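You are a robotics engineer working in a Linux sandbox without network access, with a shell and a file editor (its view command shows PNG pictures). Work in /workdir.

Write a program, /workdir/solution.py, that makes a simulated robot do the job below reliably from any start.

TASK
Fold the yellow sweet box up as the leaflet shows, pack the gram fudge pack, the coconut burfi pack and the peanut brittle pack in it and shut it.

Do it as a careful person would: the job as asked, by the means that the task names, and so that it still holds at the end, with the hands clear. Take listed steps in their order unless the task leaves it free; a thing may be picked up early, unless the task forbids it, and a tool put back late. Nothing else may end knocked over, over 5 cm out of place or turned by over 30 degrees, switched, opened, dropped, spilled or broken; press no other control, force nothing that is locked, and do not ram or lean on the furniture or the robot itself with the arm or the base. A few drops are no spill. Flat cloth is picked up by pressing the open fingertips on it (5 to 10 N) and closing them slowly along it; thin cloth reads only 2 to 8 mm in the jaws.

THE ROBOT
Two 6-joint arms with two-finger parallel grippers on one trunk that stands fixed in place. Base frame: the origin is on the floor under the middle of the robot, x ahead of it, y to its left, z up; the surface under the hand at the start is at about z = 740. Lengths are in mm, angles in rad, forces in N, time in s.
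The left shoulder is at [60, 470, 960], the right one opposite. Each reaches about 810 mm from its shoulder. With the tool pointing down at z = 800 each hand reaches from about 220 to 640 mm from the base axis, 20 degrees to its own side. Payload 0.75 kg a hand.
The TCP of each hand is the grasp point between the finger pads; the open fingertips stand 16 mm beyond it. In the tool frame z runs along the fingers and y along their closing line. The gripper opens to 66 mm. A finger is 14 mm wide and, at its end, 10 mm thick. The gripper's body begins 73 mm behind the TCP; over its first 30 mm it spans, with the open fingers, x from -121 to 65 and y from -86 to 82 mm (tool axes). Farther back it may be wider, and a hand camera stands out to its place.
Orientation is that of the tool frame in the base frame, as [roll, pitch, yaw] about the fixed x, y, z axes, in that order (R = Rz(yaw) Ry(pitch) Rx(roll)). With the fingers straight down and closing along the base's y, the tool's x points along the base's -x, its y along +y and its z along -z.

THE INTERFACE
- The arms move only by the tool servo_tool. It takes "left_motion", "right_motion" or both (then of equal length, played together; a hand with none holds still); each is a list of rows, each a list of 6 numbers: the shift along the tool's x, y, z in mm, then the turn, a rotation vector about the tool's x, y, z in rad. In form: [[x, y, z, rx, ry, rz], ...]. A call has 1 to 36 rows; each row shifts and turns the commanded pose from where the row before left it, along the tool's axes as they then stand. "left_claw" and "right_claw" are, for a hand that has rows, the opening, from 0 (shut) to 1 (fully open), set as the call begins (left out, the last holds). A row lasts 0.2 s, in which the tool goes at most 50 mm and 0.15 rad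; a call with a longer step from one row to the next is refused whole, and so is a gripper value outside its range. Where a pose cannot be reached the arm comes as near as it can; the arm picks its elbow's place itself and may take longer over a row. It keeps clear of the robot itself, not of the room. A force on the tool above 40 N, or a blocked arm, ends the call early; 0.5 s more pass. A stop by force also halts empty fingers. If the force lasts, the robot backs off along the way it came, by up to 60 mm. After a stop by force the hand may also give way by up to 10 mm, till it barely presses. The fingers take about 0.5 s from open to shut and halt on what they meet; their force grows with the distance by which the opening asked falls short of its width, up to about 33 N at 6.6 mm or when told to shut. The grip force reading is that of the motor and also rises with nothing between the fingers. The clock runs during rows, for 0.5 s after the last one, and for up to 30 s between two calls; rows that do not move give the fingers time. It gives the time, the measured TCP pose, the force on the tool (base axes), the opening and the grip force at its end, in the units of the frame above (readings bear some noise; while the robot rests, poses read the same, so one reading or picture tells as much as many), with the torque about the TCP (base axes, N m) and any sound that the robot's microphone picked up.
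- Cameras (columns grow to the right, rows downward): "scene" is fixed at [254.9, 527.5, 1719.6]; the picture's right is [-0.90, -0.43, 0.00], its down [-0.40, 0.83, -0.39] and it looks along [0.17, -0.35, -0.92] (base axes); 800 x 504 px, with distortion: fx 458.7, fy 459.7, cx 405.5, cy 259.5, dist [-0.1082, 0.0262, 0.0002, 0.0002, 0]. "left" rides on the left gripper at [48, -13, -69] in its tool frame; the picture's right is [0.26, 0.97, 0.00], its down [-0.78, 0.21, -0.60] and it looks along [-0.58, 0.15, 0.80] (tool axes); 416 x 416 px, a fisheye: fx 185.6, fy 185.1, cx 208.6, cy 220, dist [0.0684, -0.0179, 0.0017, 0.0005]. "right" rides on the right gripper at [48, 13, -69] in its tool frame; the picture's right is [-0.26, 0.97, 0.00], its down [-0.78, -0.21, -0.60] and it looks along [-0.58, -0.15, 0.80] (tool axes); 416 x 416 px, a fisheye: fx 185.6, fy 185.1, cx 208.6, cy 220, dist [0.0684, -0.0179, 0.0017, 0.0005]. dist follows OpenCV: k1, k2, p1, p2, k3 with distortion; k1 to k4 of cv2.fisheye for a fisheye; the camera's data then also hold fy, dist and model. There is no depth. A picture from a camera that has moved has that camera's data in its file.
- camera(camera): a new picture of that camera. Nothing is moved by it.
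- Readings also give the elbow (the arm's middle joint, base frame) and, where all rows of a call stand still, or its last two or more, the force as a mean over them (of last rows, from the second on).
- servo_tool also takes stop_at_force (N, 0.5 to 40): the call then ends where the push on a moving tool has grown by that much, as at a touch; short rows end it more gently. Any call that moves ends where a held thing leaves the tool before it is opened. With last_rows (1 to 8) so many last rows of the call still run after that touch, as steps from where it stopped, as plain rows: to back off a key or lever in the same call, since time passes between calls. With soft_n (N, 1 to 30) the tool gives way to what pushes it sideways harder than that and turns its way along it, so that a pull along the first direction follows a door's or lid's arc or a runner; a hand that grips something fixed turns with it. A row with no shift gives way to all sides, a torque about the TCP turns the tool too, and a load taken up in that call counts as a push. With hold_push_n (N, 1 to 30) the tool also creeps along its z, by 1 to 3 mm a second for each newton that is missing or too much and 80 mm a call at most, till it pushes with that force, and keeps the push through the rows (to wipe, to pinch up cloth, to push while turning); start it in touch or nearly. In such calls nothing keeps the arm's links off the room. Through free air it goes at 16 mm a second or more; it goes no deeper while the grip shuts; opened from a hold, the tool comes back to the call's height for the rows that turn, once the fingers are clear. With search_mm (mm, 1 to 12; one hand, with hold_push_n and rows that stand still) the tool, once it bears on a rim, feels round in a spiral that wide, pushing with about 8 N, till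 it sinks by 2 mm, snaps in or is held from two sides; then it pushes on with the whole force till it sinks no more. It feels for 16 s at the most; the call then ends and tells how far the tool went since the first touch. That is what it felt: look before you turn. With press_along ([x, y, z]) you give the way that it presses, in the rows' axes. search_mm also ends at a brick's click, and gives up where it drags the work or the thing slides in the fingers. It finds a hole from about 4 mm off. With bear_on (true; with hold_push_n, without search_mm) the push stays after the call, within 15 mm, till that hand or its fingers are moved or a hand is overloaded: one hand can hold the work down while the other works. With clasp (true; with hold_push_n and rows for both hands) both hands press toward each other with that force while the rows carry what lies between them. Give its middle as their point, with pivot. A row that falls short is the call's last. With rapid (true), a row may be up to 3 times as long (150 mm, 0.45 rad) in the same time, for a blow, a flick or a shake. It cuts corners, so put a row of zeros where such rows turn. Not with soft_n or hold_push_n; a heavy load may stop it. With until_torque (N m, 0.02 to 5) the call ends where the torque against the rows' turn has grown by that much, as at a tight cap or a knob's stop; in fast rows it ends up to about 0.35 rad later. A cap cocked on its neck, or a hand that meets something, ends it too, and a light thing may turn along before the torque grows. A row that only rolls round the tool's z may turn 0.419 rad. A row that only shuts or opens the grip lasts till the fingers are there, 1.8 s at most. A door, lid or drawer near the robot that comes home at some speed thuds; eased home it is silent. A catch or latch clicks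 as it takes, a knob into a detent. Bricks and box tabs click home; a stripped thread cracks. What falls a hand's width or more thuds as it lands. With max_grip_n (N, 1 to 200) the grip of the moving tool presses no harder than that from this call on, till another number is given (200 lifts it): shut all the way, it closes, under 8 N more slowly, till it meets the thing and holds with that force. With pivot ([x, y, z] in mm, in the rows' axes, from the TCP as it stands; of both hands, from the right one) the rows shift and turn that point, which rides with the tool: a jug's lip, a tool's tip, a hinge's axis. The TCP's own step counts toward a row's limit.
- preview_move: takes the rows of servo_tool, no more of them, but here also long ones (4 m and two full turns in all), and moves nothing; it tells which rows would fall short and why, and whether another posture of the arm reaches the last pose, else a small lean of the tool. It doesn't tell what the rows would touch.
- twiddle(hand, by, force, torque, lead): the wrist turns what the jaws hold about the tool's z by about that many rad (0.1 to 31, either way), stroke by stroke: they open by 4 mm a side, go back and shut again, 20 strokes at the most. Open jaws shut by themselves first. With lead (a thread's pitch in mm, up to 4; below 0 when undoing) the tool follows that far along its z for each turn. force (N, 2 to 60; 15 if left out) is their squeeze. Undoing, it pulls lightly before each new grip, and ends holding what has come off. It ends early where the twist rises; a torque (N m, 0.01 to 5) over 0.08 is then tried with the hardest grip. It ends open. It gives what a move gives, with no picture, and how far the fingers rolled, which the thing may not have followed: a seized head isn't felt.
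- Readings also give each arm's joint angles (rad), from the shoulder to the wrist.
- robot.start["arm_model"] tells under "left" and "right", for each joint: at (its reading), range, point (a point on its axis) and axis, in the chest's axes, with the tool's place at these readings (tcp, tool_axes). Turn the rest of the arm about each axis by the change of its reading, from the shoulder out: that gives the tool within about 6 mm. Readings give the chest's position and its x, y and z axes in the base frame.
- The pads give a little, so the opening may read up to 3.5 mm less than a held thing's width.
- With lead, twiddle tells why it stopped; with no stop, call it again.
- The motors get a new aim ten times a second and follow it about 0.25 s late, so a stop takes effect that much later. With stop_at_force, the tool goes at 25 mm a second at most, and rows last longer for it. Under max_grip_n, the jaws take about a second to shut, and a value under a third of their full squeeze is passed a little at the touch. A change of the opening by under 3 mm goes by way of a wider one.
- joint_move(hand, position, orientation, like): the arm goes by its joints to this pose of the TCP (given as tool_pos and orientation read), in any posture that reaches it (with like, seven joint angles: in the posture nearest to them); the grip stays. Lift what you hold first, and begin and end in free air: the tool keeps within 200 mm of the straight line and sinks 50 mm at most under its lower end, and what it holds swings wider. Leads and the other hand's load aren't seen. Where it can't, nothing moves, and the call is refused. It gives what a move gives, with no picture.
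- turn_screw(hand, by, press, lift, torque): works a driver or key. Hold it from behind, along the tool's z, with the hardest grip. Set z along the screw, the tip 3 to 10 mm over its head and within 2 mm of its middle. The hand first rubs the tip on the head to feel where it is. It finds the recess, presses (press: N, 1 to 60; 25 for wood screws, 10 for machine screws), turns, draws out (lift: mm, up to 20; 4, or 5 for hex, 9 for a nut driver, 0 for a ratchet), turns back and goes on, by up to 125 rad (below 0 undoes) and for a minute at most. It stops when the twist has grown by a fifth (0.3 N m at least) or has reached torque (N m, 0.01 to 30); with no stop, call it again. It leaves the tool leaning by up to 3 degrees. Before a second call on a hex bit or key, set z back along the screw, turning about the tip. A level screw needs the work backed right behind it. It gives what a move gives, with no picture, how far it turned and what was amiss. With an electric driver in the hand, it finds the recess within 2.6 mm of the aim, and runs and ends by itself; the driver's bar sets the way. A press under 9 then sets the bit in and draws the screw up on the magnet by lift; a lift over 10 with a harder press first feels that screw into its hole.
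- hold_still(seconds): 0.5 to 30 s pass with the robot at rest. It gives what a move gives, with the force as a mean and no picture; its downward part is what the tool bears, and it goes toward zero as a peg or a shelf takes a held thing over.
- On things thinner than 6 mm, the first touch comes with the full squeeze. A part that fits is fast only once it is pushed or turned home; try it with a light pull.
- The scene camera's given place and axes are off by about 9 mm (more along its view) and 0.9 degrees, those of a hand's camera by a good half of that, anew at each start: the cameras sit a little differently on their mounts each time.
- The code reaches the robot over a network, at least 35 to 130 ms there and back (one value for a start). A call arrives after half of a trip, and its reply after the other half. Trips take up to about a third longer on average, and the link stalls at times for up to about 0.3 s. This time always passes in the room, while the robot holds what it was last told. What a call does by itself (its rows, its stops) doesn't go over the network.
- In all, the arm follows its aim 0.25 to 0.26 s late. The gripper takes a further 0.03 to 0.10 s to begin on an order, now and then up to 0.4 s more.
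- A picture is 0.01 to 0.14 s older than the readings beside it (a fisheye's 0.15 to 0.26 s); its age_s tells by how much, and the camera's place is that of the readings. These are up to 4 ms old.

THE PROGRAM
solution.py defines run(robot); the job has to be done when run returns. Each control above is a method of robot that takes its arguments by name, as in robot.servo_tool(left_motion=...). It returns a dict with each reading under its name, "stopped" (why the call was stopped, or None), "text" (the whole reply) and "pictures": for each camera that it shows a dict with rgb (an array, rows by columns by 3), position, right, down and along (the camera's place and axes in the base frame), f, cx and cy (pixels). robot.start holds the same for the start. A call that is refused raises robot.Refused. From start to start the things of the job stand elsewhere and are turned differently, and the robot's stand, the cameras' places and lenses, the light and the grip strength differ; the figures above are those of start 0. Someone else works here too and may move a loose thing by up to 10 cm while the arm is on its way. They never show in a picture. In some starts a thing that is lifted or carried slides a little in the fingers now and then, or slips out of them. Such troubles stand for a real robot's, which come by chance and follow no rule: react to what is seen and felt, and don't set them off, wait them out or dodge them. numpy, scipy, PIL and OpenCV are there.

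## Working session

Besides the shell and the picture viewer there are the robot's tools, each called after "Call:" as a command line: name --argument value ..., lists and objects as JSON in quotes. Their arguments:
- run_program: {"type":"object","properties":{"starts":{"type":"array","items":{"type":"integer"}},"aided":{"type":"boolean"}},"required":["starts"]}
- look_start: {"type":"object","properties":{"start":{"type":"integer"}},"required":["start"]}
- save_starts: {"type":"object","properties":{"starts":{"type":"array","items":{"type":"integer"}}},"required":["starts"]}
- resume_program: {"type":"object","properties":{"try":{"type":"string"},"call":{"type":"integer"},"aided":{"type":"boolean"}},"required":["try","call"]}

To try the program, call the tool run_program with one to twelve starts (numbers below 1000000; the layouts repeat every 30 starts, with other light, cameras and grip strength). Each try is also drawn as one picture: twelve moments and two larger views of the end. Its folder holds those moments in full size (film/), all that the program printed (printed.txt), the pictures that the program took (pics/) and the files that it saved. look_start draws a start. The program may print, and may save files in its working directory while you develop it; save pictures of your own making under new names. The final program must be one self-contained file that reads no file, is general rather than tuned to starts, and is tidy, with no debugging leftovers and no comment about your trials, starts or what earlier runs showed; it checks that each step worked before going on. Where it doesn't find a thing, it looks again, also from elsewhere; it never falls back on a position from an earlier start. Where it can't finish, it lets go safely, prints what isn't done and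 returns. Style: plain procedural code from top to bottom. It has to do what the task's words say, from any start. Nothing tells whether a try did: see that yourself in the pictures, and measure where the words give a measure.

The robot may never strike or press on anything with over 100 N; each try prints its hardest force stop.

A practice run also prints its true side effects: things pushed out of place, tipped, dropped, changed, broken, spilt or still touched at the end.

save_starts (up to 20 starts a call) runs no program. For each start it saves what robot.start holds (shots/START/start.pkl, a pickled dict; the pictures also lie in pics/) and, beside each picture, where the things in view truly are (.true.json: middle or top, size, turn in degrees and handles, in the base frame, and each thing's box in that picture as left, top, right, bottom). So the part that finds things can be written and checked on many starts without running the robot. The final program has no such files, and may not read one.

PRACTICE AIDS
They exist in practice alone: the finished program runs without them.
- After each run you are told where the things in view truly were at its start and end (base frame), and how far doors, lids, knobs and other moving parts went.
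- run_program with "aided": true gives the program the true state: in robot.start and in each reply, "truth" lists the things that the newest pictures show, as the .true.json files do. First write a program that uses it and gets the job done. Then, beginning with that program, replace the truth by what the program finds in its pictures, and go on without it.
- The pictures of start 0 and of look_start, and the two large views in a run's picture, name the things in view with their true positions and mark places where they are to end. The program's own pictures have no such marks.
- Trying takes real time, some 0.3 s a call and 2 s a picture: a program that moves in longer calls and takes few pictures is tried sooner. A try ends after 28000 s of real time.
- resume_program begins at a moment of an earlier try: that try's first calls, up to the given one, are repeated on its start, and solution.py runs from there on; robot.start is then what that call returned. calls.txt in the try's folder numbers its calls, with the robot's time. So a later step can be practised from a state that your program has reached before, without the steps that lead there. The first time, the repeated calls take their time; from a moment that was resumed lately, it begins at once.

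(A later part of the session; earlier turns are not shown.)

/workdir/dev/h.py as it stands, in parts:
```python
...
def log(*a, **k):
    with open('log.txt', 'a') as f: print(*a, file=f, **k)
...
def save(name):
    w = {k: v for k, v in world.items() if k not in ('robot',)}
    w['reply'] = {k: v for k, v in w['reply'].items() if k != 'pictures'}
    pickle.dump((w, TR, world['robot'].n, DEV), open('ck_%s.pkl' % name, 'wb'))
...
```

Call:
run_program --starts '[0,3,8,10,16,18,21,25]' --aided true

```text
start 0: the program ran to its end; ended at 1703 s after 864 calls; force stops 0; side effects: none; picture: runs/061_start0/film.png
truly, at the start (base frame, mm): yellow sweet box middle [347.0, 310.0, 741.0], turned -107.0 degrees; gram fudge pack middle [419.0, -28.0, 753.0], turned -109.0 degrees; yellow sweet box inside top [351.0, 309.0, 742.0], turned -107.0 degrees; coconut burfi pack middle [489.0, -54.0, 753.0], turned -114.0 degrees; peanut brittle pack middle [559.0, -81.0, 753.0], turned -110.0 degrees; yellow sweet box back wall middle [440.0, 282.0, 741.0], turned to -0.0 degrees (shut 90.0, open 0.0); yellow sweet box front wall middle [254.0, 338.0, 741.0], turned to 0.0 degrees (shut 90.0, open 0.0); yellow sweet box left outer wall middle [385.0, 438.0, 741.0], turned to -0.0 degrees (shut 90.0, open 0.0); yellow sweet box left back ear middle [474.0, 399.0, 741.0], turned to 0.0 degrees (shut 90.0, open 0.0); yellow sweet box left front ear middle [290.0, 454.0, 741.0], turned to -0.0 degrees (shut 90.0, open 0.0); yellow sweet box left wall top middle [397.0, 476.0, 741.0], turned to 0.0 degrees (shut 90.0, open 0.0); yellow sweet box right outer wall middle [309.0, 182.0, 741.0], turned to 0.0 degrees (shut 90.0, open 0.0); yellow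 sweet box right back ear middle [404.0, 166.0, 741.0], turned to 0.0 degrees (shut 90.0, open 0.0); yellow sweet box right front ear middle [220.0, 221.0, 741.0], turned to -0.0 degrees (shut 90.0, open 0.0); yellow sweet box left inner wall middle [408.0, 512.0, 741.0], turned to 0.0 degrees (shut 90.0, open 0.0); yellow sweet box lid middle [532.0, 255.0, 741.0], turned to -0.0 degrees (shut 90.0, open 0.0)
truly, at the end (base frame, mm): yellow sweet box left wall top middle [392.0, 441.0, 813.0], turned to 95.3 degrees (shut 90.0, open 0.0); orange t-shirt middle [339.0, 862.0, 778.0]; yellow sweet box left outer wall middle [391.0, 443.0, 778.0], turned to 89.7 degrees (shut 90.0, open 0.0); yellow sweet box left lid wing middle [395.0, 434.0, 784.0], turned to 91.5 degrees (shut 90.0, open 0.0); yellow sweet box left inner wall middle [393.0, 438.0, 778.0], turned to 84.1 degrees (shut 90.0, open 0.0); small steel tray middle [489.0, -54.0, 744.0], turned -111.0 degrees; blue plastic basin middle [445.0, 857.0, 765.0], turned -90.0 degrees; yellow sweet box lid middle [428.0, 353.0, 812.0], turned to 91.0 degrees (shut 90.0, open 0.0); yellow sweet box front wall middle [368.0, 329.0, 777.0], turned to 85.1 degrees (shut 90.0, open 0.0); yellow sweet box tuck flap middle [373.0, 331.0, 776.0], turned to 88.5 degrees (shut 90.0, open 0.0); yellow sweet box back wall middle [484.0, 377.0, 778.0], turned to 91.1 degrees (shut 90.0, open 0.0); checked towel middle [543.0, 865.0, 769.0]
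truly, parts that move: yellow sweet box back wall turns from 90 (shut) to 0 (open) degrees: -0 at the start, -0 to 91.1 on the way, 91.1 at the end; yellow sweet box front wall turns from 90 (shut) to 0 (open) degrees: 0 at the start, 0 to 153.3 on the way, 85.1 at the end; yellow sweet box left outer wall turns from 90 (shut) to 0 (open) degrees: -0 at the start, -1.7 to 90.4 on the way, 89.7 at the end; yellow sweet box left back ear turns from 90 (shut) to 0 (open) degrees: 0 at the start, -62.6 to 155.1 on the way, 89.6 at the end; yellow sweet box left front ear turns from 90 (shut) to 0 (open) degrees: -0 at the start, -40.6 to 140.1 on the way, 89.5 at the end; yellow sweet box left wall top turns from 90 (shut) to 0 (open) degrees: 0 at the start, -0.3 to 99 on the way, 95.3 at the end; yellow sweet box right outer wall turns from 90 (shut) to 0 (open) degrees: 0 at the start, -4.2 to 90.4 on the way, 89.7 at the end; yellow sweet box right back ear turns from 90 (shut) to 0 (open) degrees: 0 at the start, -62.6 to 149.5 on the way, 89.6 at the end

start 3: the program ran to its end; ended at 2226 s after 1195 calls; force stops 1, the hardest at 40 N; side effects: none; picture: runs/061_start3/film.png
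truly, at the start (base frame, mm): yellow sweet box middle [331.0, 346.0, 741.0], turned -124.0 degrees; gram fudge pack middle [415.0, -107.0, 753.0], turned -46.0 degrees; yellow sweet box inside top [335.0, 343.0, 742.0], turned -124.0 degrees; coconut burfi pack middle [471.0, -57.0, 753.0], turned -51.0 degrees; peanut brittle pack middle [527.0, -7.0, 753.0], turned -47.0 degrees; small steel tray middle [471.0, -57.0, 744.0], turned -48.0 degrees; yellow sweet box right lid wing middle [427.0, 141.0, 741.0], turned to 0.0 degrees (shut 90.0, open 0.0); yellow sweet box left back ear middle [479.0, 392.0, 741.0], turned to 0.0 degrees (shut 90.0, open 0.0); yellow sweet box left outer wall middle [407.0, 456.0, 741.0], turned to -0.0 degrees (shut 90.0, open 0.0); yellow sweet box right back ear middle [342.0, 191.0, 741.0], turned to 0.0 degrees (shut 90.0, open 0.0); yellow sweet box back wall middle [412.0, 290.0, 741.0], turned to -0.0 degrees (shut 90.0, open 0.0); yellow sweet box left wall top middle [429.0, 488.0, 741.0], turned to 0.0 degrees (shut 90.0, open 0.0); yellow sweet box left inner wall middle [451.0, 520.0, 741.0], turned to 0.0 degrees (shut 90.0, open 0.0); yellow sweet box right inner wall middle [212.0, 171.0, 741.0], turned to 0.0 degrees (shut 90.0, open 0.0); yellow sweet box left lid wing middle [556.0, 330.0, 741.0], turned to 0.0 degrees (shut 90.0, open 0.0); yellow sweet box left front ear middle [321.0, 500.0, 741.0], turned to -0.0 degrees (shut 90.0, open 0.0)
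truly, at the end (base frame, mm): orange t-shirt middle [289.0, 812.0, 778.0]; yellow sweet box left wall top middle [394.0, 439.0, 814.0], turned to 95.0 degrees (shut 90.0, open 0.0); yellow sweet box left outer wall middle [393.0, 442.0, 778.0], turned to 89.7 degrees (shut 90.0, open 0.0); blue plastic basin middle [395.0, 807.0, 765.0], turned -90.0 degrees; small steel tray middle [472.0, -58.0, 744.0], turned -49.0 degrees; yellow sweet box left lid wing middle [397.0, 432.0, 784.0], turned to 90.7 degrees (shut 90.0, open 0.0); yellow sweet box left inner wall middle [395.0, 436.0, 778.0], turned to 84.4 degrees (shut 90.0, open 0.0); checked towel middle [493.0, 815.0, 769.0]; yellow sweet box lid middle [427.0, 351.0, 812.0], turned to 91.0 degrees (shut 90.0, open 0.0); yellow sweet box front wall middle [367.0, 328.0, 777.0], turned to 85.1 degrees (shut 90.0, open 0.0); yellow sweet box tuck flap middle [372.0, 330.0, 776.0], turned to 88.5 degrees (shut 90.0, open 0.0); yellow sweet box back wall middle [484.0, 372.0, 778.0], turned to 91.1 degrees (shut 90.0, open 0.0)
truly, parts that move: yellow sweet box right lid wing turns from 90 (shut) to 0 (open) degrees: 0 at the start, 0 to 154.2 on the way, 91.4 at the end; yellow sweet box left back ear turns from 90 (shut) to 0 (open) degrees: 0 at the start, -62.5 to 152.3 on the way, 89.6 at the end; yellow sweet box left outer wall turns from 90 (shut) to 0 (open) degrees: -0 at the start, -1.3 to 90.6 on the way, 89.7 at the end; yellow sweet box right back ear turns from 90 (shut) to 0 (open) degrees: 0 at the start, -63.4 to 147.5 on the way, 89.6 at the end; yellow sweet box back wall turns from 90 (shut) to 0 (open) degrees: -0 at the start, -0.1 to 135.7 on the way, 91.1 at the end; yellow sweet box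 left wall top turns from 90 (shut) to 0 (open) degrees: 0 at the start, -0.5 to 99.7 on the way, 95 at the end; yellow sweet box left inner wall turns from 90 (shut) to 0 (open) degrees: 0 at the start, 0 to 108.9 on the way, 84.4 at the end; yellow sweet box right inner wall turns from 90 (shut) to 0 (open) degrees: 0 at the start, 0 to 109.4 on the way, 85.7 at the end

start 8: the program ran to its end; ended at 1768 s after 893 calls; force stops 1, the hardest at 40 N; side effects: none; picture: runs/061_start8/film.png
truly, at the start (base frame, mm): yellow sweet box middle [369.0, 272.0, 741.0], turned -95.0 degrees; gram fudge pack middle [483.0, -215.0, 753.0], turned 44.0 degrees; yellow sweet box inside top [373.0, 271.0, 742.0], turned -95.0 degrees; coconut burfi pack middle [433.0, -160.0, 753.0], turned 39.0 degrees; peanut brittle pack middle [382.0, -104.0, 753.0], turned 43.0 degrees; yellow sweet box right outer wall middle [358.0, 139.0, 741.0], turned to 0.0 degrees (shut 90.0, open 0.0); yellow sweet box right wall top middle [355.0, 100.0, 741.0], turned to 0.0 degrees (shut 90.0, open 0.0); yellow sweet box right back ear middle [455.0, 143.0, 741.0], turned to 0.0 degrees (shut 90.0, open 0.0); yellow sweet box right front ear middle [263.0, 158.0, 741.0], turned to -0.0 degrees (shut 90.0, open 0.0); small steel tray middle [433.0, -160.0, 744.0], turned 42.0 degrees; yellow sweet box back wall middle [466.0, 264.0, 741.0], turned to -0.0 degrees (shut 90.0, open 0.0); yellow sweet box right inner wall middle [352.0, 61.0, 741.0], turned to 0.0 degrees (shut 90.0, open 0.0); yellow sweet box front wall middle [272.0, 280.0, 741.0], turned to 0.0 degrees (shut 90.0, open 0.0); yellow sweet box right lid wing middle [553.0, 142.0, 741.0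], turned to 0.0 degrees (shut 90.0, open 0.0); yellow sweet box lid middle [562.0, 256.0, 741.0], turned to -0.0 degrees (shut 90.0, open 0.0); yellow sweet box left outer wall middle [380.0, 405.0, 741.0], turned to -0.0 degrees (shut 90.0, open 0.0)
truly, at the end (base frame, mm): orange t-shirt middle [388.0, 712.0, 778.0]; small steel tray middle [432.0, -160.0, 744.0], turned 42.0 degrees; yellow sweet box left wall top middle [387.0, 443.0, 813.0], turned to 95.2 degrees (shut 90.0, open 0.0); yellow sweet box left outer wall middle [386.0, 445.0, 778.0], turned to 89.7 degrees (shut 90.0, open 0.0); yellow sweet box left inner wall middle [389.0, 440.0, 778.0], turned to 84.2 degrees (shut 90.0, open 0.0); yellow sweet box left lid wing middle [391.0, 435.0, 784.0], turned to 92.8 degrees (shut 90.0, open 0.0); blue plastic basin middle [495.0, 707.0, 765.0], turned -90.0 degrees; yellow sweet box lid middle [425.0, 356.0, 812.0], turned to 91.0 degrees (shut 90.0, open 0.0); yellow sweet box front wall middle [366.0, 331.0, 777.0], turned to 85.2 degrees (shut 90.0, open 0.0); yellow sweet box tuck flap middle [370.0, 333.0, 776.0], turned to 88.5 degrees (shut 90.0, open 0.0); yellow sweet box back wall middle [480.0, 380.0, 778.0], turned to 91.1 degrees (shut 90.0, open 0.0); checked towel middle [593.0, 715.0, 769.0]
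truly, parts that move: yellow sweet box right outer wall turns from 90 (shut) to 0 (open) degrees: 0 at the start, -2 to 90.5 on the way, 89.6 at the end; yellow sweet box right wall top turns from 90 (shut) to 0 (open) degrees: 0 at the start, -0.6 to 94.5 on the way, 93.5 at the end; yellow sweet box right back ear turns from 90 (shut) to 0 (open) degrees: 0 at the start, -56.3 to 150.5 on the way, 89.5 at the end; yellow sweet box right front ear turns from 90 (shut) to 0 (open) degrees: -0 at the start, -27.6 to 164.9 on the way, 89.5 at the end; yellow sweet box back wall turns from 90 (shut) to 0 (open) degrees: -0 at the start, -0 to 91.1 on the way, 91.1 at the end; yellow sweet box right inner wall turns from 90 (shut) to 0 (open) degrees: 0 at the start, 0 to 110.2 on the way, 85.9 at the end; yellow sweet box front wall turns from 90 (shut) to 0 (open) degrees: 0 at the start, 0 to 150.2 on the way, 85.2 at the end; yellow sweet box right lid wing turns from 90 (shut) to 0 (open) degrees: 0 at the start, 0 to 150.9 on the way, 89.6 at the end

start 10: the program ran to its end; ended at 1215 s after 711 calls; force stops 7, the hardest at 40 N; side effects: none; picture: runs/061_start10/film.png
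truly, at the start (base frame, mm): yellow sweet box middle [264.0, 292.0, 741.0], turned -77.0 degrees; gram fudge pack middle [501.0, 97.0, 753.0], turned 174.0 degrees; yellow sweet box inside top [268.0, 293.0, 742.0], turned -77.0 degrees; coconut burfi pack middle [490.0, 23.0, 753.0], turned 169.0 degrees; peanut brittle pack middle [479.0, -51.0, 753.0], turned 173.0 degrees; yellow sweet box right inner wall middle [311.0, 86.0, 741.0], turned to 0.0 degrees (shut 90.0, open 0.0); yellow sweet box right wall top middle [302.0, 124.0, 741.0], turned to 0.0 degrees (shut 90.0, open 0.0); yellow sweet box left back ear middle [330.0, 432.0, 741.0], turned to 0.0 degrees (shut 90.0, open 0.0); yellow sweet box right outer wall middle [294.0, 162.0, 741.0], turned to 0.0 degrees (shut 90.0, open 0.0); yellow sweet box back wall middle [359.0, 314.0, 741.0], turned to -0.0 degrees (shut 90.0, open 0.0); yellow sweet box left outer wall middle [234.0, 422.0, 741.0], turned to 0.0 degrees (shut 90.0, open 0.0); yellow sweet box right front ear middle [197.0, 152.0, 741.0], turned to -0.0 degrees (shut 90.0, open 0.0); small steel tray middle [490.0, 23.0, 744.0], turned 172.0 degrees; yellow sweet box left wall top middle [225.0, 460.0, 741.0], turned to 0.0 degrees (shut 90.0, open 0.0); yellow sweet box left lid wing middle [428.0, 447.0, 741.0], turned to 0.0 degrees (shut 90.0, open 0.0); yellow sweet box lid middle [453.0, 335.0, 741.0], turned to -0.0 degrees (shut 90.0, open 0.0)
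truly, at the end (base frame, mm): yellow sweet box middle [453.0, 370.0, 745.0], turned -112.0 degrees; gram fudge pack middle [496.0, 90.0, 753.0], turned 175.0 degrees; yellow sweet box inside top [456.0, 369.0, 746.0], turned -112.0 degrees; coconut burfi pack middle [487.0, 15.0, 753.0], turned 170.0 degrees; peanut brittle pack middle [478.0, -59.0, 753.0], turned 173.0 degrees; orange t-shirt middle [289.0, 862.0, 778.0]; yellow sweet box left front ear middle [445.0, 473.0, 791.0], turned to 89.0 degrees (shut 90.0, open 0.0); yellow sweet box front wall middle [385.0, 396.0, 779.0], turned to 72.2 degrees (shut 90.0, open 0.0); blue plastic basin middle [395.0, 857.0, 765.0], turned -90.0 degrees; small steel tray middle [488.0, 15.0, 744.0], turned 173.0 degrees; yellow sweet box left wall top middle [517.0, 530.0, 742.0], turned to 2.6 degrees (shut 90.0, open 0.0); yellow sweet box left outer wall middle [502.0, 494.0, 746.0], turned to -7.7 degrees (shut 90.0, open 0.0); yellow sweet box left inner wall middle [531.0, 566.0, 742.0], turned to 2.3 degrees (shut 90.0, open 0.0); yellow sweet box left lid wing middle [563.0, 443.0, 882.0], turned to -7.8 degrees (shut 90.0, open 0.0); yellow sweet box left back ear middle [520.0, 441.0, 786.0], turned to 93.9 degrees (shut 90.0, open 0.0); checked towel middle [493.0, 865.0, 769.0]
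truly, parts that move: yellow sweet box right inner wall turns from 90 (shut) to 0 (open) degrees: 0 at the start, 0 to 12.1 on the way, 0 at the end; yellow sweet box right wall top turns from 90 (shut) to 0 (open) degrees: 0 at the start, -0.7 to 12.2 on the way, -0 at the end; yellow sweet box left back ear turns from 90 (shut) to 0 (open) degrees: 0 at the start, -70.9 to 157.9 on the way, 93.9 at the end; yellow sweet box right outer wall turns from 90 (shut) to 0 (open) degrees: 0 at the start, -0.3 to 9.3 on the way, 2.3 at the end; yellow sweet box back wall turns from 90 (shut) to 0 (open) degrees: -0 at the start, -0.1 to 106.2 on the way, 85.5 at the end; yellow sweet box left outer wall turns from 90 (shut) to 0 (open) degrees: 0 at the start, -57.4 to 0.2 on the way, -7.7 at the end; yellow sweet box right front ear turns from 90 (shut) to 0 (open) degrees: -0 at the start, -16.6 to 1.1 on the way, -4 at the end; yellow sweet box left wall top turns from 90 (shut) to 0 (open) degrees: 0 at the start, -13.1 to 3.3 on the way, 2.6 at the end
Not done: folding the box, packing it, shutting it, because a side could not be lifted.

start 16: the program ran to its end; ended at 2078 s after 1087 calls; force stops 0; side effects: none; picture: runs/061_start16/film.png
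truly, at the start (base frame, mm): yellow sweet box middle [414.0, 272.0, 741.0], turned -85.0 degrees; gram fudge pack middle [582.0, -118.0, 753.0], turned 118.0 degrees; yellow sweet box inside top [418.0, 272.0, 742.0], turned -85.0 degrees; coconut burfi pack middle [514.0, -151.0, 753.0], turned 113.0 degrees; peanut brittle pack middle [447.0, -184.0, 753.0], turned 117.0 degrees; yellow sweet box right inner wall middle [433.0, 62.0, 741.0], turned to 0.0 degrees (shut 90.0, open 0.0); yellow sweet box right front ear middle [330.0, 142.0, 741.0], turned to -0.0 degrees (shut 90.0, open 0.0); small steel tray middle [514.0, -151.0, 744.0], turned 116.0 degrees; yellow sweet box right wall top middle [430.0, 100.0, 741.0], turned to 0.0 degrees (shut 90.0, open 0.0); yellow sweet box front wall middle [317.0, 263.0, 741.0], turned to 0.0 degrees (shut 90.0, open 0.0); yellow sweet box right outer wall middle [426.0, 139.0, 741.0], turned to 0.0 degrees (shut 90.0, open 0.0); yellow sweet box right back ear middle [521.0, 159.0, 741.0], turned to 0.0 degrees (shut 90.0, open 0.0); yellow sweet box left front ear middle [307.0, 384.0, 741.0], turned to -0.0 degrees (shut 90.0, open 0.0); yellow sweet box back wall middle [511.0, 281.0, 741.0], turned to 0.0 degrees (shut 90.0, open 0.0); yellow sweet box left outer wall middle [402.0, 405.0, 741.0], turned to 0.0 degrees (shut 90.0, open 0.0); yellow sweet box left wall top middle [398.0, 444.0, 741.0], turned to 0.0 degrees (shut 90.0, open 0.0)
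truly, at the end (base frame, mm): yellow sweet box left wall top middle [388.0, 443.0, 814.0], turned to 94.3 degrees (shut 90.0, open 0.0); orange t-shirt middle [439.0, 762.0, 778.0]; small steel tray middle [514.0, -151.0, 744.0], turned 116.0 degrees; yellow sweet box left outer wall middle [387.0, 445.0, 778.0], turned to 89.6 degrees (shut 90.0, open 0.0); yellow sweet box left lid wing middle [393.0, 436.0, 784.0], turned to 91.5 degrees (shut 90.0, open 0.0); yellow sweet box left inner wall middle [390.0, 440.0, 778.0], turned to 85.2 degrees (shut 90.0, open 0.0); yellow sweet box lid middle [429.0, 357.0, 812.0], turned to 92.1 degrees (shut 90.0, open 0.0); yellow sweet box front wall middle [369.0, 330.0, 777.0], turned to 85.0 degrees (shut 90.0, open 0.0); blue plastic basin middle [545.0, 757.0, 765.0], turned -90.0 degrees; yellow sweet box back wall middle [483.0, 382.0, 778.0], turned to 90.0 degrees (shut 90.0, open 0.0)
truly, parts that move: yellow sweet box right inner wall turns from 90 (shut) to 0 (open) degrees: 0 at the start, 0 to 110 on the way, 86.4 at the end; yellow sweet box right front ear turns from 90 (shut) to 0 (open) degrees: -0 at the start, -28 to 165.4 on the way, 89.7 at the end; yellow sweet box right wall top turns from 90 (shut) to 0 (open) degrees: 0 at the start, -0.7 to 98.5 on the way, 93 at the end; yellow sweet box front wall turns from 90 (shut) to 0 (open) degrees: 0 at the start, -0.1 to 150.4 on the way, 85 at the end; yellow sweet box right outer wall turns from 90 (shut) to 0 (open) degrees: 0 at the start, -3.7 to 90.4 on the way, 89.6 at the end; yellow sweet box right back ear turns from 90 (shut) to 0 (open) degrees: 0 at the start, -62.6 to 151.5 on the way, 89.6 at the end; yellow sweet box left front ear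 turns from 90 (shut) to 0 (open) degrees: -0 at the start, -28 to 133.7 on the way, 89.5 at the end; yellow sweet box back wall turns from 90 (shut) to 0 (open) degrees: 0 at the start, 0 to 93.2 on the way, 90 at the end

start 18: the program ran to its end; ended at 1838 s after 926 calls; force stops 0; side effects: none; picture: runs/061_start18/film.png
truly, at the start (base frame, mm): yellow sweet box middle [458.0, 289.0, 741.0], turned -57.0 degrees; gram fudge pack middle [507.0, -71.0, 753.0], turned -113.0 degrees; yellow sweet box inside top [461.0, 291.0, 742.0], turned -57.0 degrees; coconut burfi pack middle [575.0, -103.0, 753.0], turned -118.0 degrees; peanut brittle pack middle [643.0, -135.0, 753.0], turned -114.0 degrees; yellow sweet box left outer wall middle [384.0, 400.0, 741.0], turned to -0.0 degrees (shut 90.0, open 0.0); yellow sweet box left back ear middle [471.0, 443.0, 741.0], turned to 0.0 degrees (shut 90.0, open 0.0); yellow sweet box back wall middle [539.0, 343.0, 741.0], turned to -0.0 degrees (shut 90.0, open 0.0); yellow sweet box left wall top middle [363.0, 433.0, 741.0], turned to 0.0 degrees (shut 90.0, open 0.0); yellow sweet box left front ear middle [311.0, 337.0, 741.0], turned to -0.0 degrees (shut 90.0, open 0.0); yellow sweet box front wall middle [377.0, 235.0, 741.0], turned to 0.0 degrees (shut 90.0, open 0.0); yellow sweet box left inner wall middle [342.0, 465.0, 741.0], turned to 0.0 degrees (shut 90.0, open 0.0); yellow sweet box left lid wing middle [557.0, 492.0, 741.0], turned to 0.0 degrees (shut 90.0, open 0.0); yellow sweet box lid middle [620.0, 396.0, 741.0], turned to -0.0 degrees (shut 90.0, open 0.0); yellow sweet box right outer wall middle [532.0, 177.0, 741.0], turned to 0.0 degrees (shut 90.0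, open 0.0); yellow sweet box right back ear middle [605.0, 240.0, 741.0], turned to 0.0 degrees (shut 90.0, open 0.0)
truly, at the end (base frame, mm): yellow sweet box left wall top middle [392.0, 443.0, 814.0], turned to 94.7 degrees (shut 90.0, open 0.0); orange t-shirt middle [439.0, 762.0, 778.0]; yellow sweet box left outer wall middle [391.0, 446.0, 778.0], turned to 89.7 degrees (shut 90.0, open 0.0); yellow sweet box left lid wing middle [396.0, 437.0, 784.0], turned to 91.0 degrees (shut 90.0, open 0.0); small steel tray middle [575.0, -103.0, 744.0], turned -115.0 degrees; yellow sweet box lid middle [431.0, 357.0, 812.0], turned to 91.0 degrees (shut 90.0, open 0.0); yellow sweet box front wall middle [372.0, 331.0, 777.0], turned to 85.0 degrees (shut 90.0, open 0.0); blue plastic basin middle [545.0, 757.0, 765.0], turned -90.0 degrees; yellow sweet box back wall middle [486.0, 382.0, 778.0], turned to 91.1 degrees (shut 90.0, open 0.0)
truly, parts that move: yellow sweet box left outer wall turns from 90 (shut) to 0 (open) degrees: -0 at the start, -0 to 90.5 on the way, 89.7 at the end; yellow sweet box left back ear turns from 90 (shut) to 0 (open) degrees: 0 at the start, -72.5 to 155.4 on the way, 89.6 at the end; yellow sweet box back wall turns from 90 (shut) to 0 (open) degrees: -0 at the start, -0 to 93.9 on the way, 91.1 at the end; yellow sweet box left wall top turns from 90 (shut) to 0 (open) degrees: 0 at the start, -0.4 to 98.8 on the way, 94.7 at the end; yellow sweet box left front ear turns from 90 (shut) to 0 (open) degrees: -0 at the start, -39.3 to 156.9 on the way, 89.5 at the end; yellow sweet box front wall turns from 90 (shut) to 0 (open) degrees: 0 at the start, -0.1 to 153 on the way, 85 at the end; yellow sweet box left inner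 wall turns from 90 (shut) to 0 (open) degrees: 0 at the start, 0 to 109 on the way, 84.7 at the end; yellow sweet box left lid wing turns from 90 (shut) to 0 (open) degrees: 0 at the start, -42.5 to 154.1 on the way, 91 at the end

start 21: the program ran to its end; ended at 1012 s after 541 calls; force stops 0; side effects: none; picture: runs/061_start21/film.png
truly, at the start (base frame, mm): yellow sweet box middle [284.0, 322.0, 741.0], turned -106.0 degrees; gram fudge pack middle [403.0, -14.0, 753.0], turned -102.0 degrees; yellow sweet box inside top [288.0, 321.0, 742.0], turned -106.0 degrees; coconut burfi pack middle [476.0, -33.0, 753.0], turned -107.0 degrees; peanut brittle pack middle [549.0, -52.0, 753.0], turned -103.0 degrees; yellow sweet box back wall middle [378.0, 295.0, 741.0], turned to -0.0 degrees (shut 90.0, open 0.0); yellow sweet box left back ear middle [411.0, 412.0, 741.0], turned to 0.0 degrees (shut 90.0, open 0.0); yellow sweet box left outer wall middle [322.0, 450.0, 741.0], turned to -0.0 degrees (shut 90.0, open 0.0); yellow sweet box left wall top middle [333.0, 488.0, 741.0], turned to 0.0 degrees (shut 90.0, open 0.0); yellow sweet box lid middle [470.0, 267.0, 741.0], turned to -0.0 degrees (shut 90.0, open 0.0); yellow sweet box left lid wing middle [503.0, 377.0, 741.0], turned to 0.0 degrees (shut 90.0, open 0.0); yellow sweet box front wall middle [191.0, 350.0, 741.0], turned to 0.0 degrees (shut 90.0, open 0.0); yellow sweet box left front ear middle [227.0, 466.0, 741.0], turned to -0.0 degrees (shut 90.0, open 0.0); yellow sweet box left inner wall middle [344.0, 525.0, 741.0], turned to 0.0 degrees (shut 90.0, open 0.0); yellow sweet box right inner wall middle [225.0, 120.0, 741.0], turned to 0.0 degrees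 (shut 90.0, open 0.0); yellow sweet box right back ear middle [342.0, 178.0, 741.0], turned to 0.0 degrees (shut 90.0, open 0.0)
truly, at the end (base frame, mm): yellow sweet box middle [469.0, 309.0, 741.0], turned -95.0 degrees; gram fudge pack middle [403.0, -15.0, 753.0], turned -102.0 degrees; yellow sweet box inside top [473.0, 309.0, 742.0], turned -95.0 degrees; coconut burfi pack middle [476.0, -33.0, 753.0], turned -107.0 degrees; peanut brittle pack middle [549.0, -52.0, 753.0], turned -103.0 degrees; orange t-shirt middle [289.0, 812.0, 778.0]; blue plastic basin middle [395.0, 807.0, 765.0], turned -90.0 degrees; small steel tray middle [476.0, -33.0, 744.0], turned -104.0 degrees; yellow sweet box left wall top middle [477.0, 403.0, 814.0], turned to 83.4 degrees (shut 90.0, open 0.0); checked towel middle [493.0, 815.0, 769.0]; yellow sweet box left lid wing middle [543.0, 418.0, 874.0], turned to -4.0 degrees (shut 90.0, open 0.0); yellow sweet box left outer wall middle [477.0, 406.0, 778.0], turned to 89.6 degrees (shut 90.0, open 0.0); yellow sweet box left inner wall middle [477.0, 400.0, 779.0], turned to 96.0 degrees (shut 90.0, open 0.0); yellow sweet box right inner wall middle [453.0, 99.0, 741.0], turned to 0.1 degrees (shut 90.0, open 0.0); yellow sweet box front wall middle [407.0, 314.0, 777.0], turned to 88.2 degrees (shut 90.0, open 0.0); yellow sweet box right wall top middle [456.0, 137.0, 741.0], turned to -0.1 degrees (shut 90.0, open 0.0)
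truly, parts that move: yellow sweet box back wall turns from 90 (shut) to 0 (open) degrees: -0 at the start, -0.1 to 94.3 on the way, 89.5 at the end; yellow sweet box left back ear turns from 90 (shut) to 0 (open) degrees: 0 at the start, -73.4 to 156.7 on the way, 89.6 at the end; yellow sweet box left outer wall turns from 90 (shut) to 0 (open) degrees: -0 at the start, -0.4 to 90.4 on the way, 89.6 at the end; yellow sweet box left wall top turns from 90 (shut) to 0 (open) degrees: 0 at the start, -0.5 to 96.4 on the way, 83.4 at the end; yellow sweet box lid turns from 90 (shut) to 0 (open) degrees: -0 at the start, -38.5 to 10.5 on the way, -0.6 at the end; yellow sweet box left lid wing turns from 90 (shut) to 0 (open) degrees: 0 at the start, -42.2 to 70.9 on the way, -4 at the end; yellow sweet box front wall turns from 90 (shut) to 0 (open) degrees: 0 at the start, 0 to 154.4 on the way, 88.2 at the end; yellow sweet box left front ear turns from 90 (shut) to 0 (open) degrees: -0 at the start, -44.4 to 134.4 on the way, 89.5 at the end
Not done: folding the box, packing it, shutting it, because a side could not be lifted.

start 25: the program ran to its end; ended at 1776 s after 884 calls; force stops 0; side effects: none; picture: runs/061_start25/film.png
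truly, at the start (base frame, mm): yellow sweet box middle [369.0, 338.0, 741.0], turned -116.0 degrees; gram fudge pack middle [553.0, -5.0, 753.0], turned 93.0 degrees; yellow sweet box inside top [373.0, 336.0, 742.0], turned -116.0 degrees; coconut burfi pack middle [478.0, -7.0, 753.0], turned 88.0 degrees; peanut brittle pack middle [403.0, -8.0, 753.0], turned 92.0 degrees; yellow sweet box left outer wall middle [427.0, 458.0, 741.0], turned to 0.0 degrees (shut 90.0, open 0.0); yellow sweet box left front ear middle [336.0, 489.0, 741.0], turned to -0.0 degrees (shut 90.0, open 0.0); yellow sweet box left wall top middle [444.0, 493.0, 741.0], turned to 0.0 degrees (shut 90.0, open 0.0); yellow sweet box left inner wall middle [461.0, 528.0, 741.0], turned to 0.0 degrees (shut 90.0, open 0.0); yellow sweet box front wall middle [282.0, 380.0, 741.0], turned to 0.0 degrees (shut 90.0, open 0.0); yellow sweet box left back ear middle [508.0, 406.0, 741.0], turned to 0.0 degrees (shut 90.0, open 0.0); yellow sweet box right inner wall middle [277.0, 148.0, 741.0], turned to 0.0 degrees (shut 90.0, open 0.0); yellow sweet box back wall middle [457.0, 295.0, 741.0], turned to -0.0 degrees (shut 90.0, open 0.0); yellow sweet box right wall top middle [294.0, 182.0, 741.0], turned to 0.0 degrees (shut 90.0, open 0.0); small steel tray middle [478.0, -7.0, 744.0], turned 91.0 degrees; yellow sweet box left lid wing middle [594.0, 356.0, 741.0], turned to 0.0 degrees (shut 90.0, open 0.0)
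truly, at the end (base frame, mm): yellow sweet box middle [427.0, 352.0, 741.0], turned -65.0 degrees; orange t-shirt middle [338.0, 812.0, 778.0]; yellow sweet box left wall top middle [387.0, 437.0, 814.0], turned to 95.0 degrees (shut 90.0, open 0.0); yellow sweet box left lid wing middle [389.0, 430.0, 793.0], turned to 91.0 degrees (shut 90.0, open 0.0); yellow sweet box left outer wall middle [386.0, 440.0, 778.0], turned to 89.6 degrees (shut 90.0, open 0.0); yellow sweet box left inner wall middle [388.0, 434.0, 778.0], turned to 84.4 degrees (shut 90.0, open 0.0); blue plastic basin middle [445.0, 807.0, 765.0], turned -90.0 degrees; small steel tray middle [490.0, 6.0, 744.0], turned 96.0 degrees; yellow sweet box lid middle [429.0, 353.0, 821.0], turned to 84.2 degrees (shut 90.0, open 0.0); yellow sweet box tuck flap middle [374.0, 327.0, 794.0], turned to 93.7 degrees (shut 90.0, open 0.0); yellow sweet box front wall middle [370.0, 325.0, 777.0], turned to 86.7 degrees (shut 90.0, open 0.0); checked towel middle [543.0, 815.0, 769.0]; yellow sweet box back wall middle [483.0, 378.0, 778.0], turned to 89.2 degrees (shut 90.0, open 0.0)
truly, parts that move: yellow sweet box left outer wall turns from 90 (shut) to 0 (open) degrees: 0 at the start, -0.6 to 90.6 on the way, 89.6 at the end; yellow sweet box left front ear turns from 90 (shut) to 0 (open) degrees: -0 at the start, -56.2 to 158.6 on the way, 89.5 at the end; yellow sweet box left wall top turns from 90 (shut) to 0 (open) degrees: 0 at the start, -0.4 to 98.6 on the way, 95 at the end; yellow sweet box left inner wall turns from 90 (shut) to 0 (open) degrees: 0 at the start, 0 to 109.5 on the way, 84.4 at the end; yellow sweet box front wall turns from 90 (shut) to 0 (open) degrees: 0 at the start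, 0 to 157.6 on the way, 86.7 at the end; yellow sweet box left back ear turns from 90 (shut) to 0 (open) degrees: 0 at the start, -66.2 to 152.2 on the way, 89.6 at the end; yellow sweet box right inner wall turns from 90 (shut) to 0 (open) degrees: 0 at the start, 0 to 110 on the way, 85.8 at the end; yellow sweet box back wall turns from 90 (shut) to 0 (open) degrees: -0 at the start, -0 to 91.1 on the way, 89.2 at the end
```

```bash
cd /workdir; cp -r src tmp/src_061; cat > sl <<'E'
#!/bin/bash
# sl RUNDIR : sequence of ops with counts, stops
grep -E "^[0-9]|STOP|END|TROUBLE|Error" /workdir/runs/$1/log.txt | awk '{ if ($1=="STOP") printf "[STOP%s] ", $2; else if ($1=="END") print $0; else printf "%s ", $4 }' | sed -E 's/slide_toward/sl/g; s/overfold_/of_/g; s/_wall//g; s/hold_box/h/g; s/fold_in/fi/g; s/lift_flap/LF/g; s/raise_flap/RF/g; s/crease_top/CT/g; s/roll_side/ROLL/g; s/seat_side/seat/g; s/nudge_/n_/g; s/carry_box/carry/g' | cut -c1-${2:-700}
E
chmod +x sl; for s in 0 3 8 16 18 25; do echo -n "$s: "; ./sl 061_start$s | sed 's/END.*//; s/\[STOP[0-9]*\] //g'; done; sed -n 100,103p tmp/top.txt; python3 -c "
from PIL import Image
a=Image.open('runs/061_start0/film.png'); print(a.size); w,h=a.size
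ims=[Image.open('runs/061_start%d/film.png'%s).crop((0,int(h*0.62),w,h)) for s in (0,25)]
o=Image.new('RGB',(w,2*ims[0].size[1])); [o.paste(m,(0,i*m.size[1])) for i,m in enumerate(ims)]; o.thumbnail((1200,1000)); o.save('tmp/v.png')"
```

```text
0: (346 sl h lift_wing of_back sl sl h lift_front of_front fi fi LF RF n_front CT ROLL seat fi carry h fi fi LF RF CT ROLL seat fi carry pack_box pack_box pack_box bend_tuck shut_lid 
3: (326 sl sl sl sl sl h lift_wing of_back sl sl h lift_front of_front fi fi LF RF RF n_front CT ROLL CT ROLL CT ROLL seat fi carry h fi fi LF RF CT ROLL CT ROLL h CT ROLL seat fi carry pack_box pack_box pack_box bend_tuck shut_lid 
8: (369 sl h lift_wing of_back sl h lift_front of_front sl h fi fi LF RF RF n_front CT ROLL seat fi carry h fi fi LF RF CT ROLL seat fi carry pack_box pack_box pack_box bend_tuck shut_lid 
16: (415 sl sl h lift_wing of_back sl h lift_front lift_front lift_front lift_front of_front sl h fi fi LF RF n_front CT ROLL CT ROLL seat fi carry h fi fi LF RF CT ROLL CT ROLL seat fi carry pack_box pack_box pack_box pack_box bend_tuck shut_lid 
18: (461 sl sl h lift_wing of_back sl sl h lift_front of_front fi fi LF RF n_front CT ROLL seat fi carry h fi fi LF RF CT ROLL seat fi carry pack_box pack_box pack_box pack_box bend_tuck shut_lid 
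25: (363 sl sl h lift_wing of_back sl h lift_front of_front fi fi LF RF n_front CT ROLL seat fi carry h fi fi LF RF CT ROLL h CT ROLL seat fi carry pack_box pack_box pack_box bend_tuck shut_lid 
    3 root      20   0       0      0      0 S   0.0   0.0   0:00.00 pool_work+
17:54:28
%Cpu(s): 52.4 us,  0.0 sy,  0.0 ni, 47.6 id,  0.0 wa,  0.0 hi,  0.0 si,  0.0 st 
 2247 agent     20   0  587772 167372  61408 R 102.7   4.1   0:51.56 python3.13
(1280, 1000)
```

View /workdir/tmp/v.png

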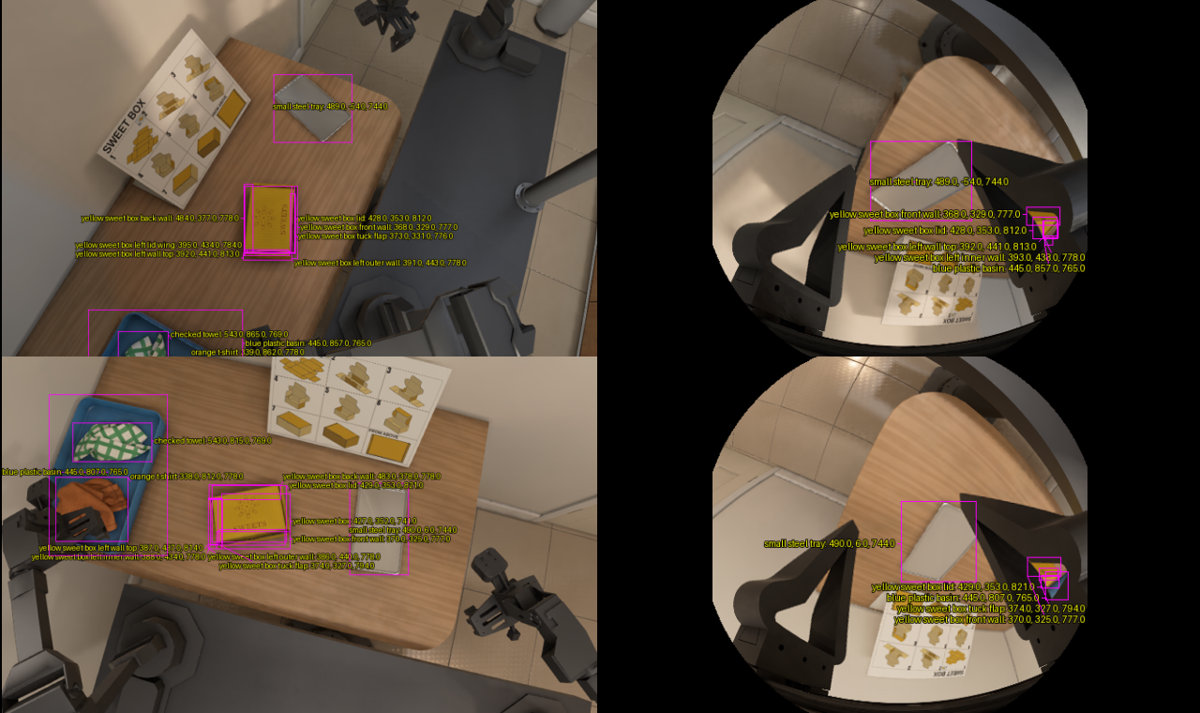

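```bash
cd /workdir; tail -22 runs/061_start25/log.txt | cut -c1-150; echo; grep -E "^[0-9]|STOP|KEY" runs/061_start21/log.txt | sed -n '15,26p' | cut -c1-170
```

```text
28 c600 t1194 hold_box (356 196 66) f=87 b=87 lw=90 ro=53 rt=24 ri=72 rfe=90 rbe=80 A 0.98 ERR -0 0 -1 lt=89/96 lfe=103/90 lbe=95/90 rt=24/56 ri=72/42
29 c622 t1233 crease_wall_top (356 196 66) f=88 b=87 lw=91 ro=53 rt=35 ri=62 rfe=91 rbe=78 A 0.98 ERR 0 0 -1 lt=89/96 lfe=103/90 lbe=95/90 rt=35/56 ri
  STOP 635 row 2 (left hand): the held thing left the tool;  fold_side>roll_side
  KEY 641 [('heard', 'click, click')] fold_side>roll_side>press
30 c652 t1285 roll_side (357 192 65) f=88 b=87 lw=91 ro=89 rt=82 ri=97 rfe=91 rbe=81 A 0.98 ERR 0 0 -1 lt=89/96 lfe=103/90 lbe=95/90
31 c668 t1313 seat_side (356 192 66) f=88 b=87 lw=91 ro=89 rt=90 ri=90 rfe=91 rbe=81 A 0.98 ERR -0 -0 -1 lt=89/96 lfe=103/90 lbe=95/90
32 c684 t1364 fold_in (356 190 66) f=88 b=88 lid=-5 lw=91 rw=92 A 0.98 ERR -1 -1 -1 lt=88/96 lfe=103/90 lbe=95/90
33 c708 t1418 carry_box (402 339 -65) f=89 b=89 lid=-4 lw=92 rw=93 A 0.96 ERR 1 1 -0 lt=88/96 lfe=103/90 lbe=95/90 rt=88/94
  pack04 c712 take gram (550 -9 94) ERR 1 -7 0 z 753 tilt 0
  pack05 c731 take gram (476 140 5) ERR 17 2 0 z 749 tilt 0
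34 c755 t1504 pack_box (392 343 -65) f=88 b=90 lid=-4 lw=91 rw=92 A 0.92 ERR 2 1 0 lt=89/96 li=90/84 lfe=103/90 lbe=95/90 rt=88/94
  pack06 c755 pack_box gram (359 379 26) ERR 1 -0 2 z 751 tilt 0
  pack07 c759 take coconut (475 8 97) ERR -1 -1 -1 z 753 tilt 0
  pack08 c777 take coconut (320 140 153) ERR -2 0 -1 z 749 tilt 0
35 c799 t1581 pack_box (391 340 -65) f=89 b=89 lid=-3 lw=92 rw=91 A 0.86 ERR 1 1 -1 lt=89/96 li=90/84 lfe=102/90 lbe=95/90
  pack09 c799 pack_box coconut (412 291 29) ERR 2 -1 2 z 751 tilt 0
  pack10 c803 take peanut (403 -1 98) ERR -1 -0 0 z 753 tilt 0
36 c828 t1642 pack_box (391 340 -65) f=89 b=89 lid=-3 lw=92 rw=91 A 0.83 ERR 1 1 -1 lt=89/96 li=90/84 lfe=102/90 lbe=95/90
  pack11 c828 pack_box peanut (385 337 25) ERR -1 -1 -1 z 751 tilt 0
37 c846 t1691 bend_tuck (423 355 -64) f=89 b=88 lid=4 t=46 lw=92 rw=92 A 0.82 ERR -0 0 -1 lt=89/96 li=90/84 lfe=102/90 lbe=95/90
38 c876 t1757 shut_lid (420 354 -65) f=88 b=90 lid=85 t=101 lw=91 rw=92 A 0.97 ERR 0 1 -0 t=101/94 lt=89/95 lfe=102/90 lbe=95/90
END c884 t1775 f=87 b=89 lid=84 t=94 lo=90 lt=95 li=84 lfe=90 lbe=90 lw=91 ro=90 rt=94 ri=86 rfe=90 rbe=90 rw=91 | box [427, 352, 741] yaw -65 tilt 0

15 c359 t676 raise_flap (469 304 -94) f=84 b=89 lo=47 li=33 lfe=79 lbe=94 lw=-4 rfe=-23 rbe=-40 A 0.95 ERR 1 1 -0
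16 c372 t698 nudge_front_wall (469 305 -94) f=92 b=88 lo=49 li=26 lfe=88 lbe=94 lw=-4 rfe=-22 rbe=-40 A 0.95 ERR 0 1 -0
17 c394 t742 crease_wall_top (468 305 -94) f=91 b=88 lo=52 lt=7 li=61 lfe=90 lbe=95 lw=-4 rfe=-21 rbe=-39 A 0.96 ERR 1 1 0 lt=7/34 li=61/34
  STOP 405 row 2 (left hand): the held thing left the tool;  fold_side>roll_side
  KEY 418 [('heard', 'click, click')] fold_side>roll_side>press
18 c429 t800 roll_side (468 305 -94) f=90 b=91 lo=89 lt=82 li=65 lfe=90 lbe=95 lw=-5 rfe=-22 rbe=-40 A 0.96 ERR 0 1 1
19 c450 t839 lift_flap (468 306 -94) f=90 b=91 lo=89 lt=82 li=65 lfe=90 lbe=95 lw=-5 rfe=-22 rbe=-40 A 0.95 ERR -0 1 1 li=65/96
20 c470 t877 lift_flap (468 305 -94) f=89 b=90 lo=89 lt=82 li=65 lfe=92 lbe=95 lw=-5 rfe=-22 rbe=-39 A 0.96 ERR -0 1 1
21 c491 t915 lift_flap (468 306 -94) f=89 b=90 lo=89 lt=82 li=60 lfe=93 lbe=95 lw=-4 rfe=-22 rbe=-40 A 0.96 ERR 0 1 1
22 c512 t954 lift_flap (468 305 -94) f=90 b=91 lo=89 lt=82 li=65 lfe=96 lbe=95 lw=-4 rfe=-22 rbe=-40 A 0.96 ERR -0 1 1 lfe=96/90
23 c533 t992 lift_flap (468 306 -94) f=89 b=91 lo=89 lt=82 li=64 lfe=96 lbe=95 lw=-5 rfe=-21 rbe=-41 A 0.96 ERR -1 1 1 lfe=96/90
```

```bash
cd /workdir; F='s/ f=([0-9]+) b=([0-9]+)/ f\1 b\2/; s/ l[oti]=[0-9]+//g; s/ r[oti]=[0-9]+//g; s/ [lr][fb]e=[0-9]+//g; s/ yaw.*//'; ./tr 061_start25 847 872 260 | sed -E "$F" | tail -19; n=$(grep "bend_tuck" runs/061_start0/log.txt | tail -1 | awk '{print substr($2,2)}'); ./tr 061_start0 $((n+1)) $((n+26)) 260 | sed -E "$F" | tail -9; for s in 0 3 8 16 18; do grep -E "shut_lid|bend_tuck" runs/061_start$s/log.txt | cut -c1-110; done
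```

```text
849 l shut_lid 2 tip [-0.5 60.1 244.6] miss [-0.6 1.1 0.5] F [1.8 1. 4.7] g 65.7 b=89 lid=3 t=44 lw=91 rw=91 | box [430, 353, 741]
850 l settle 1 tip [-0.4 59.8 243.2] miss [-0.5 0.8 -0.9] F [-0.2 1.1 3.9] g 65.7 b=89 lid=3 t=44 lw=91 rw=91 | box [430, 353, 741]
851 l settle 1 tip [-0.3 58.8 242.8] miss [-0.2 -0.3 -1.3] F [-4.5 -5.7 -2.4] g 65.7 b=89 lid=3 t=44 lw=91 rw=91 | box [430, 353, 741]
852 l settle 1 tip [0.2 58.7 244.7] miss [0.1 -0.3 0.6] F [1.7 1.5 -5.4] g 65.7 b=89 lid=3 t=44 lw=91 rw=91 | box [430, 353, 741]
853 l shut_lid 14 tip [3.5 52. 177.7] miss [3.4 -0.1 2.9] F [1.2 0.3 7.] g 65.7 b=89 lid=3 t=111 lw=91 rw=91 | box [430, 353, 741]
854 l shut_lid 2 tip [3.6 40.5 178.5] miss [3.4 1.1 3.7] F [8. 9.8 1.9] g 40.5 b=89 lid=3 t=111 lw=91 rw=91 | box [430, 353, 741]
855 l shut_lid 3 tip [3.7 26.5 174.] miss [3.5 1.7 5.9] F [6.4 8.7 3.2] g 40.5 f87 b89 lid=11 t=109 lw=91 rw=91 | box [430, 353, 741]
856 l shut_lid 3 tip [3.8 12.2 164.5] miss [3.6 0.5 5.2] F [7.1 7.7 2.5] g 41.4 f87 b89 lid=20 t=110 lw=91 rw=91 | box [430, 353, 741]
857 l shut_lid 3 tip [3.8 2.1 155.3] miss [3.5 1.7 6.6] F [6.5 6.4 3.3] g 43.3 f87 b89 lid=27 t=111 lw=91 rw=91 | box [430, 353, 741]
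858 l shut_lid 2 tip [3.6 -8.2 142.8] miss [3.3 0.6 6.3] F [8.9 6.5 0.8] g 43.4 f87 b90 lid=34 t=114 lw=91 rw=91 | box [430, 353, 741]
859 l shut_lid 2 tip [4. -14.2 130.3] miss [3.7 1.5 7.1] F [2. 0.7 2.5] g 47.2 f87 b91 lid=39 t=115 lw=91 rw=91 | box [430, 353, 741]
860 l shut_lid 2 tip [4.6 -19.8 111.1] miss [4.5 0.4 2.1] F [1.3 1.1 7.9] g 52.9 f87 b91 lid=50 t=116 lw=91 rw=91 | box [430, 353, 741]
861 l shut_lid 2 tip [4.4 -21.3 97.2] miss [4.2 1.4 2.1] F [2.1 1.2 6.2] g 50.5 f87 b91 lid=59 t=123 lw=91 rw=91 | box [428, 352, 741]
862 l shut_lid 2 tip [4.1 -22.2 84.4] miss [4. 1.3 3.] F [2.9 1.2 6.3] g 55.3 f87 b91 lid=66 t=122 lw=91 rw=91 | box [428, 352, 741]
863 l shut_lid 6 tip [2.5 -37.6 87.6] miss [2.3 2.2 1.3] F [-7.5 -5.2 2.8] g 65.9 f87 b91 lid=77 t=99 lw=91 rw=91 | box [427, 352, 741]
864 l shut_lid 4 tip [3.7 -34.7 80.4] miss [3.4 4.9 9.1] F [-3.7 -1.9 22.5] g 65.3 f87 b90 lid=84 t=94 lw=91 rw=91 | box [427, 352, 741]
865 l press 3 tip [3.6 -34.8 80.3] miss [3.4 4.8 9.] F [-5.9 -5. 21.3] g 65.7 f87 b89 lid=84 t=94 lw=91 rw=91 | box [427, 352, 741]
867 l press 3 tip [4.8 -33.7 81.] miss [4.5 5.8 9.6] F [-0.2 1. 4.3] g 65.6 f87 b89 lid=84 t=94 lw=91 rw=91 | box [427, 352, 741]
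868 l let_up 5 tip [-0.2 -39.4 176.4] miss [-0.2 0.3 -0.] F [0.3 -0.1 -6.6] g 65.6 f=87 lid=84 t=94 lw=91 rw=91 | box [427, 352, 741]
839 l shut_lid 2 tip [2.3 -20. 124.4] miss [2.2 -1.2 3.] F [4.7 4.9 -0.9] g 50.6 f86 b91 lid=44 t=110 lw=92 rw=88 | box [432, 354, 741]
840 l shut_lid 2 tip [1.4 -24.3 108.7] miss [1.4 -1.4 0.9] F [1.1 -0.3 7.7] g 50.7 f86 b91 lid=55 t=112 lw=92 rw=89 | box [432, 355, 741]
841 l shut_lid 2 tip [0.8 -26.6 94.6] miss [0.7 -1.3 0.1] F [1.7 -0.3 4.7] g 51.9 f86 b91 lid=64 t=111 lw=92 rw=89 | box [433, 355, 741]
842 l shut_lid 2 tip [0.4 -26.6 81.9] miss [0.3 -0.7 0.6] F [-0. 0.2 5.2] g 57.4 f86 b91 lid=71 t=108 lw=92 rw=89 | box [434, 356, 741]
843 l shut_lid 6 tip [-1.2 -42.6 86.7] miss [-1.1 -0.4 0.3] F [-5.7 -5.3 2.2] g 65.9 f=85 lid=79 t=97 lw=92 rw=89 | box [428, 353, 741]
844 l shut_lid 4 tip [-0.5 -43. 72.6] miss [-0.4 -0.7 1.2] F [-0.1 -1.4 10.1] g 65.6 f85 b91 lid=91 t=88 lw=92 rw=89 | box [428, 353, 741]
845 l press 3 tip [-0.5 -43. 72.3] miss [-0.5 -0.8 0.9] F [2.1 0.8 13.] g 66.1 f85 b91 lid=91 t=88 lw=92 rw=89 | box [428, 353, 741]
847 l press 3 tip [-0.6 -42.3 73.1] miss [-0.5 -0.1 1.7] F [-0.8 -1.4 -3.3] g 66.2 f85 b91 lid=91 t=88 lw=92 rw=89 | box [428, 353, 741]
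848 l let_up 5 tip [-1. -41.6 175.] miss [-1. 0.6 -1.4] F [1.3 1.5 -5.9] g 66.2 f85 b91 lid=91 t=88 lw=92 rw=89 | box [428, 353, 741]
34 c827 t1619 bend_tuck (430 356 -66) f=87 b=90 lid=5 t=43 lw=93 rw=89 A 0.82 ERR -1 -0 -1 li=102/84
35 c856 t1684 shut_lid (427 358 -67) f=89 b=92 lid=89 t=89 lw=93 rw=89 A 0.98 ERR 0 2 0 li=102/84
48 c1157 t2146 bend_tuck (425 355 -66) f=87 b=90 lid=6 t=44 lw=92 rw=93 A 0.83 ERR -2 1 -0
49 c1187 t2210 shut_lid (422 354 -69) f=88 b=93 lid=89 t=93 lw=92 rw=93 A 0.98 ERR 1 3 1
36 c856 t1686 bend_tuck (423 353 -66) f=89 b=87 lid=5 t=47 lw=94 rw=88 A 0.81 ERR 1 0 -1 lt=90/96 li=96/84 rt=
37 c885 t1749 shut_lid (426 357 -67) f=89 b=93 lid=88 t=95 lw=94 rw=88 A 0.98 ERR 2 3 -0 t=95/88 lt=88/95 li=9
44 c1052 t1998 bend_tuck (435 358 -65) f=87 b=90 lid=6 t=44 lw=93 rw=98 A 0.83 ERR 0 1 -0 rt=87/93
45 c1079 t2061 shut_lid (429 359 -66) f=91 b=90 lid=91 t=92 lw=93 rw=98 A 0.97 ERR 0 2 0 f=91/85 lfe=81/90 rt=
36 c888 t1753 bend_tuck (433 359 -65) f=88 b=89 lid=5 t=43 lw=92 rw=95 A 0.81 ERR 1 1 -1 lt=90/95 li=96/84 rfe
37 c918 t1820 shut_lid (433 361 -65) f=90 b=91 lid=90 t=98 lw=92 rw=95 A 0.96 ERR 0 3 -0 t=98/88 lt=89/95 li=9
```

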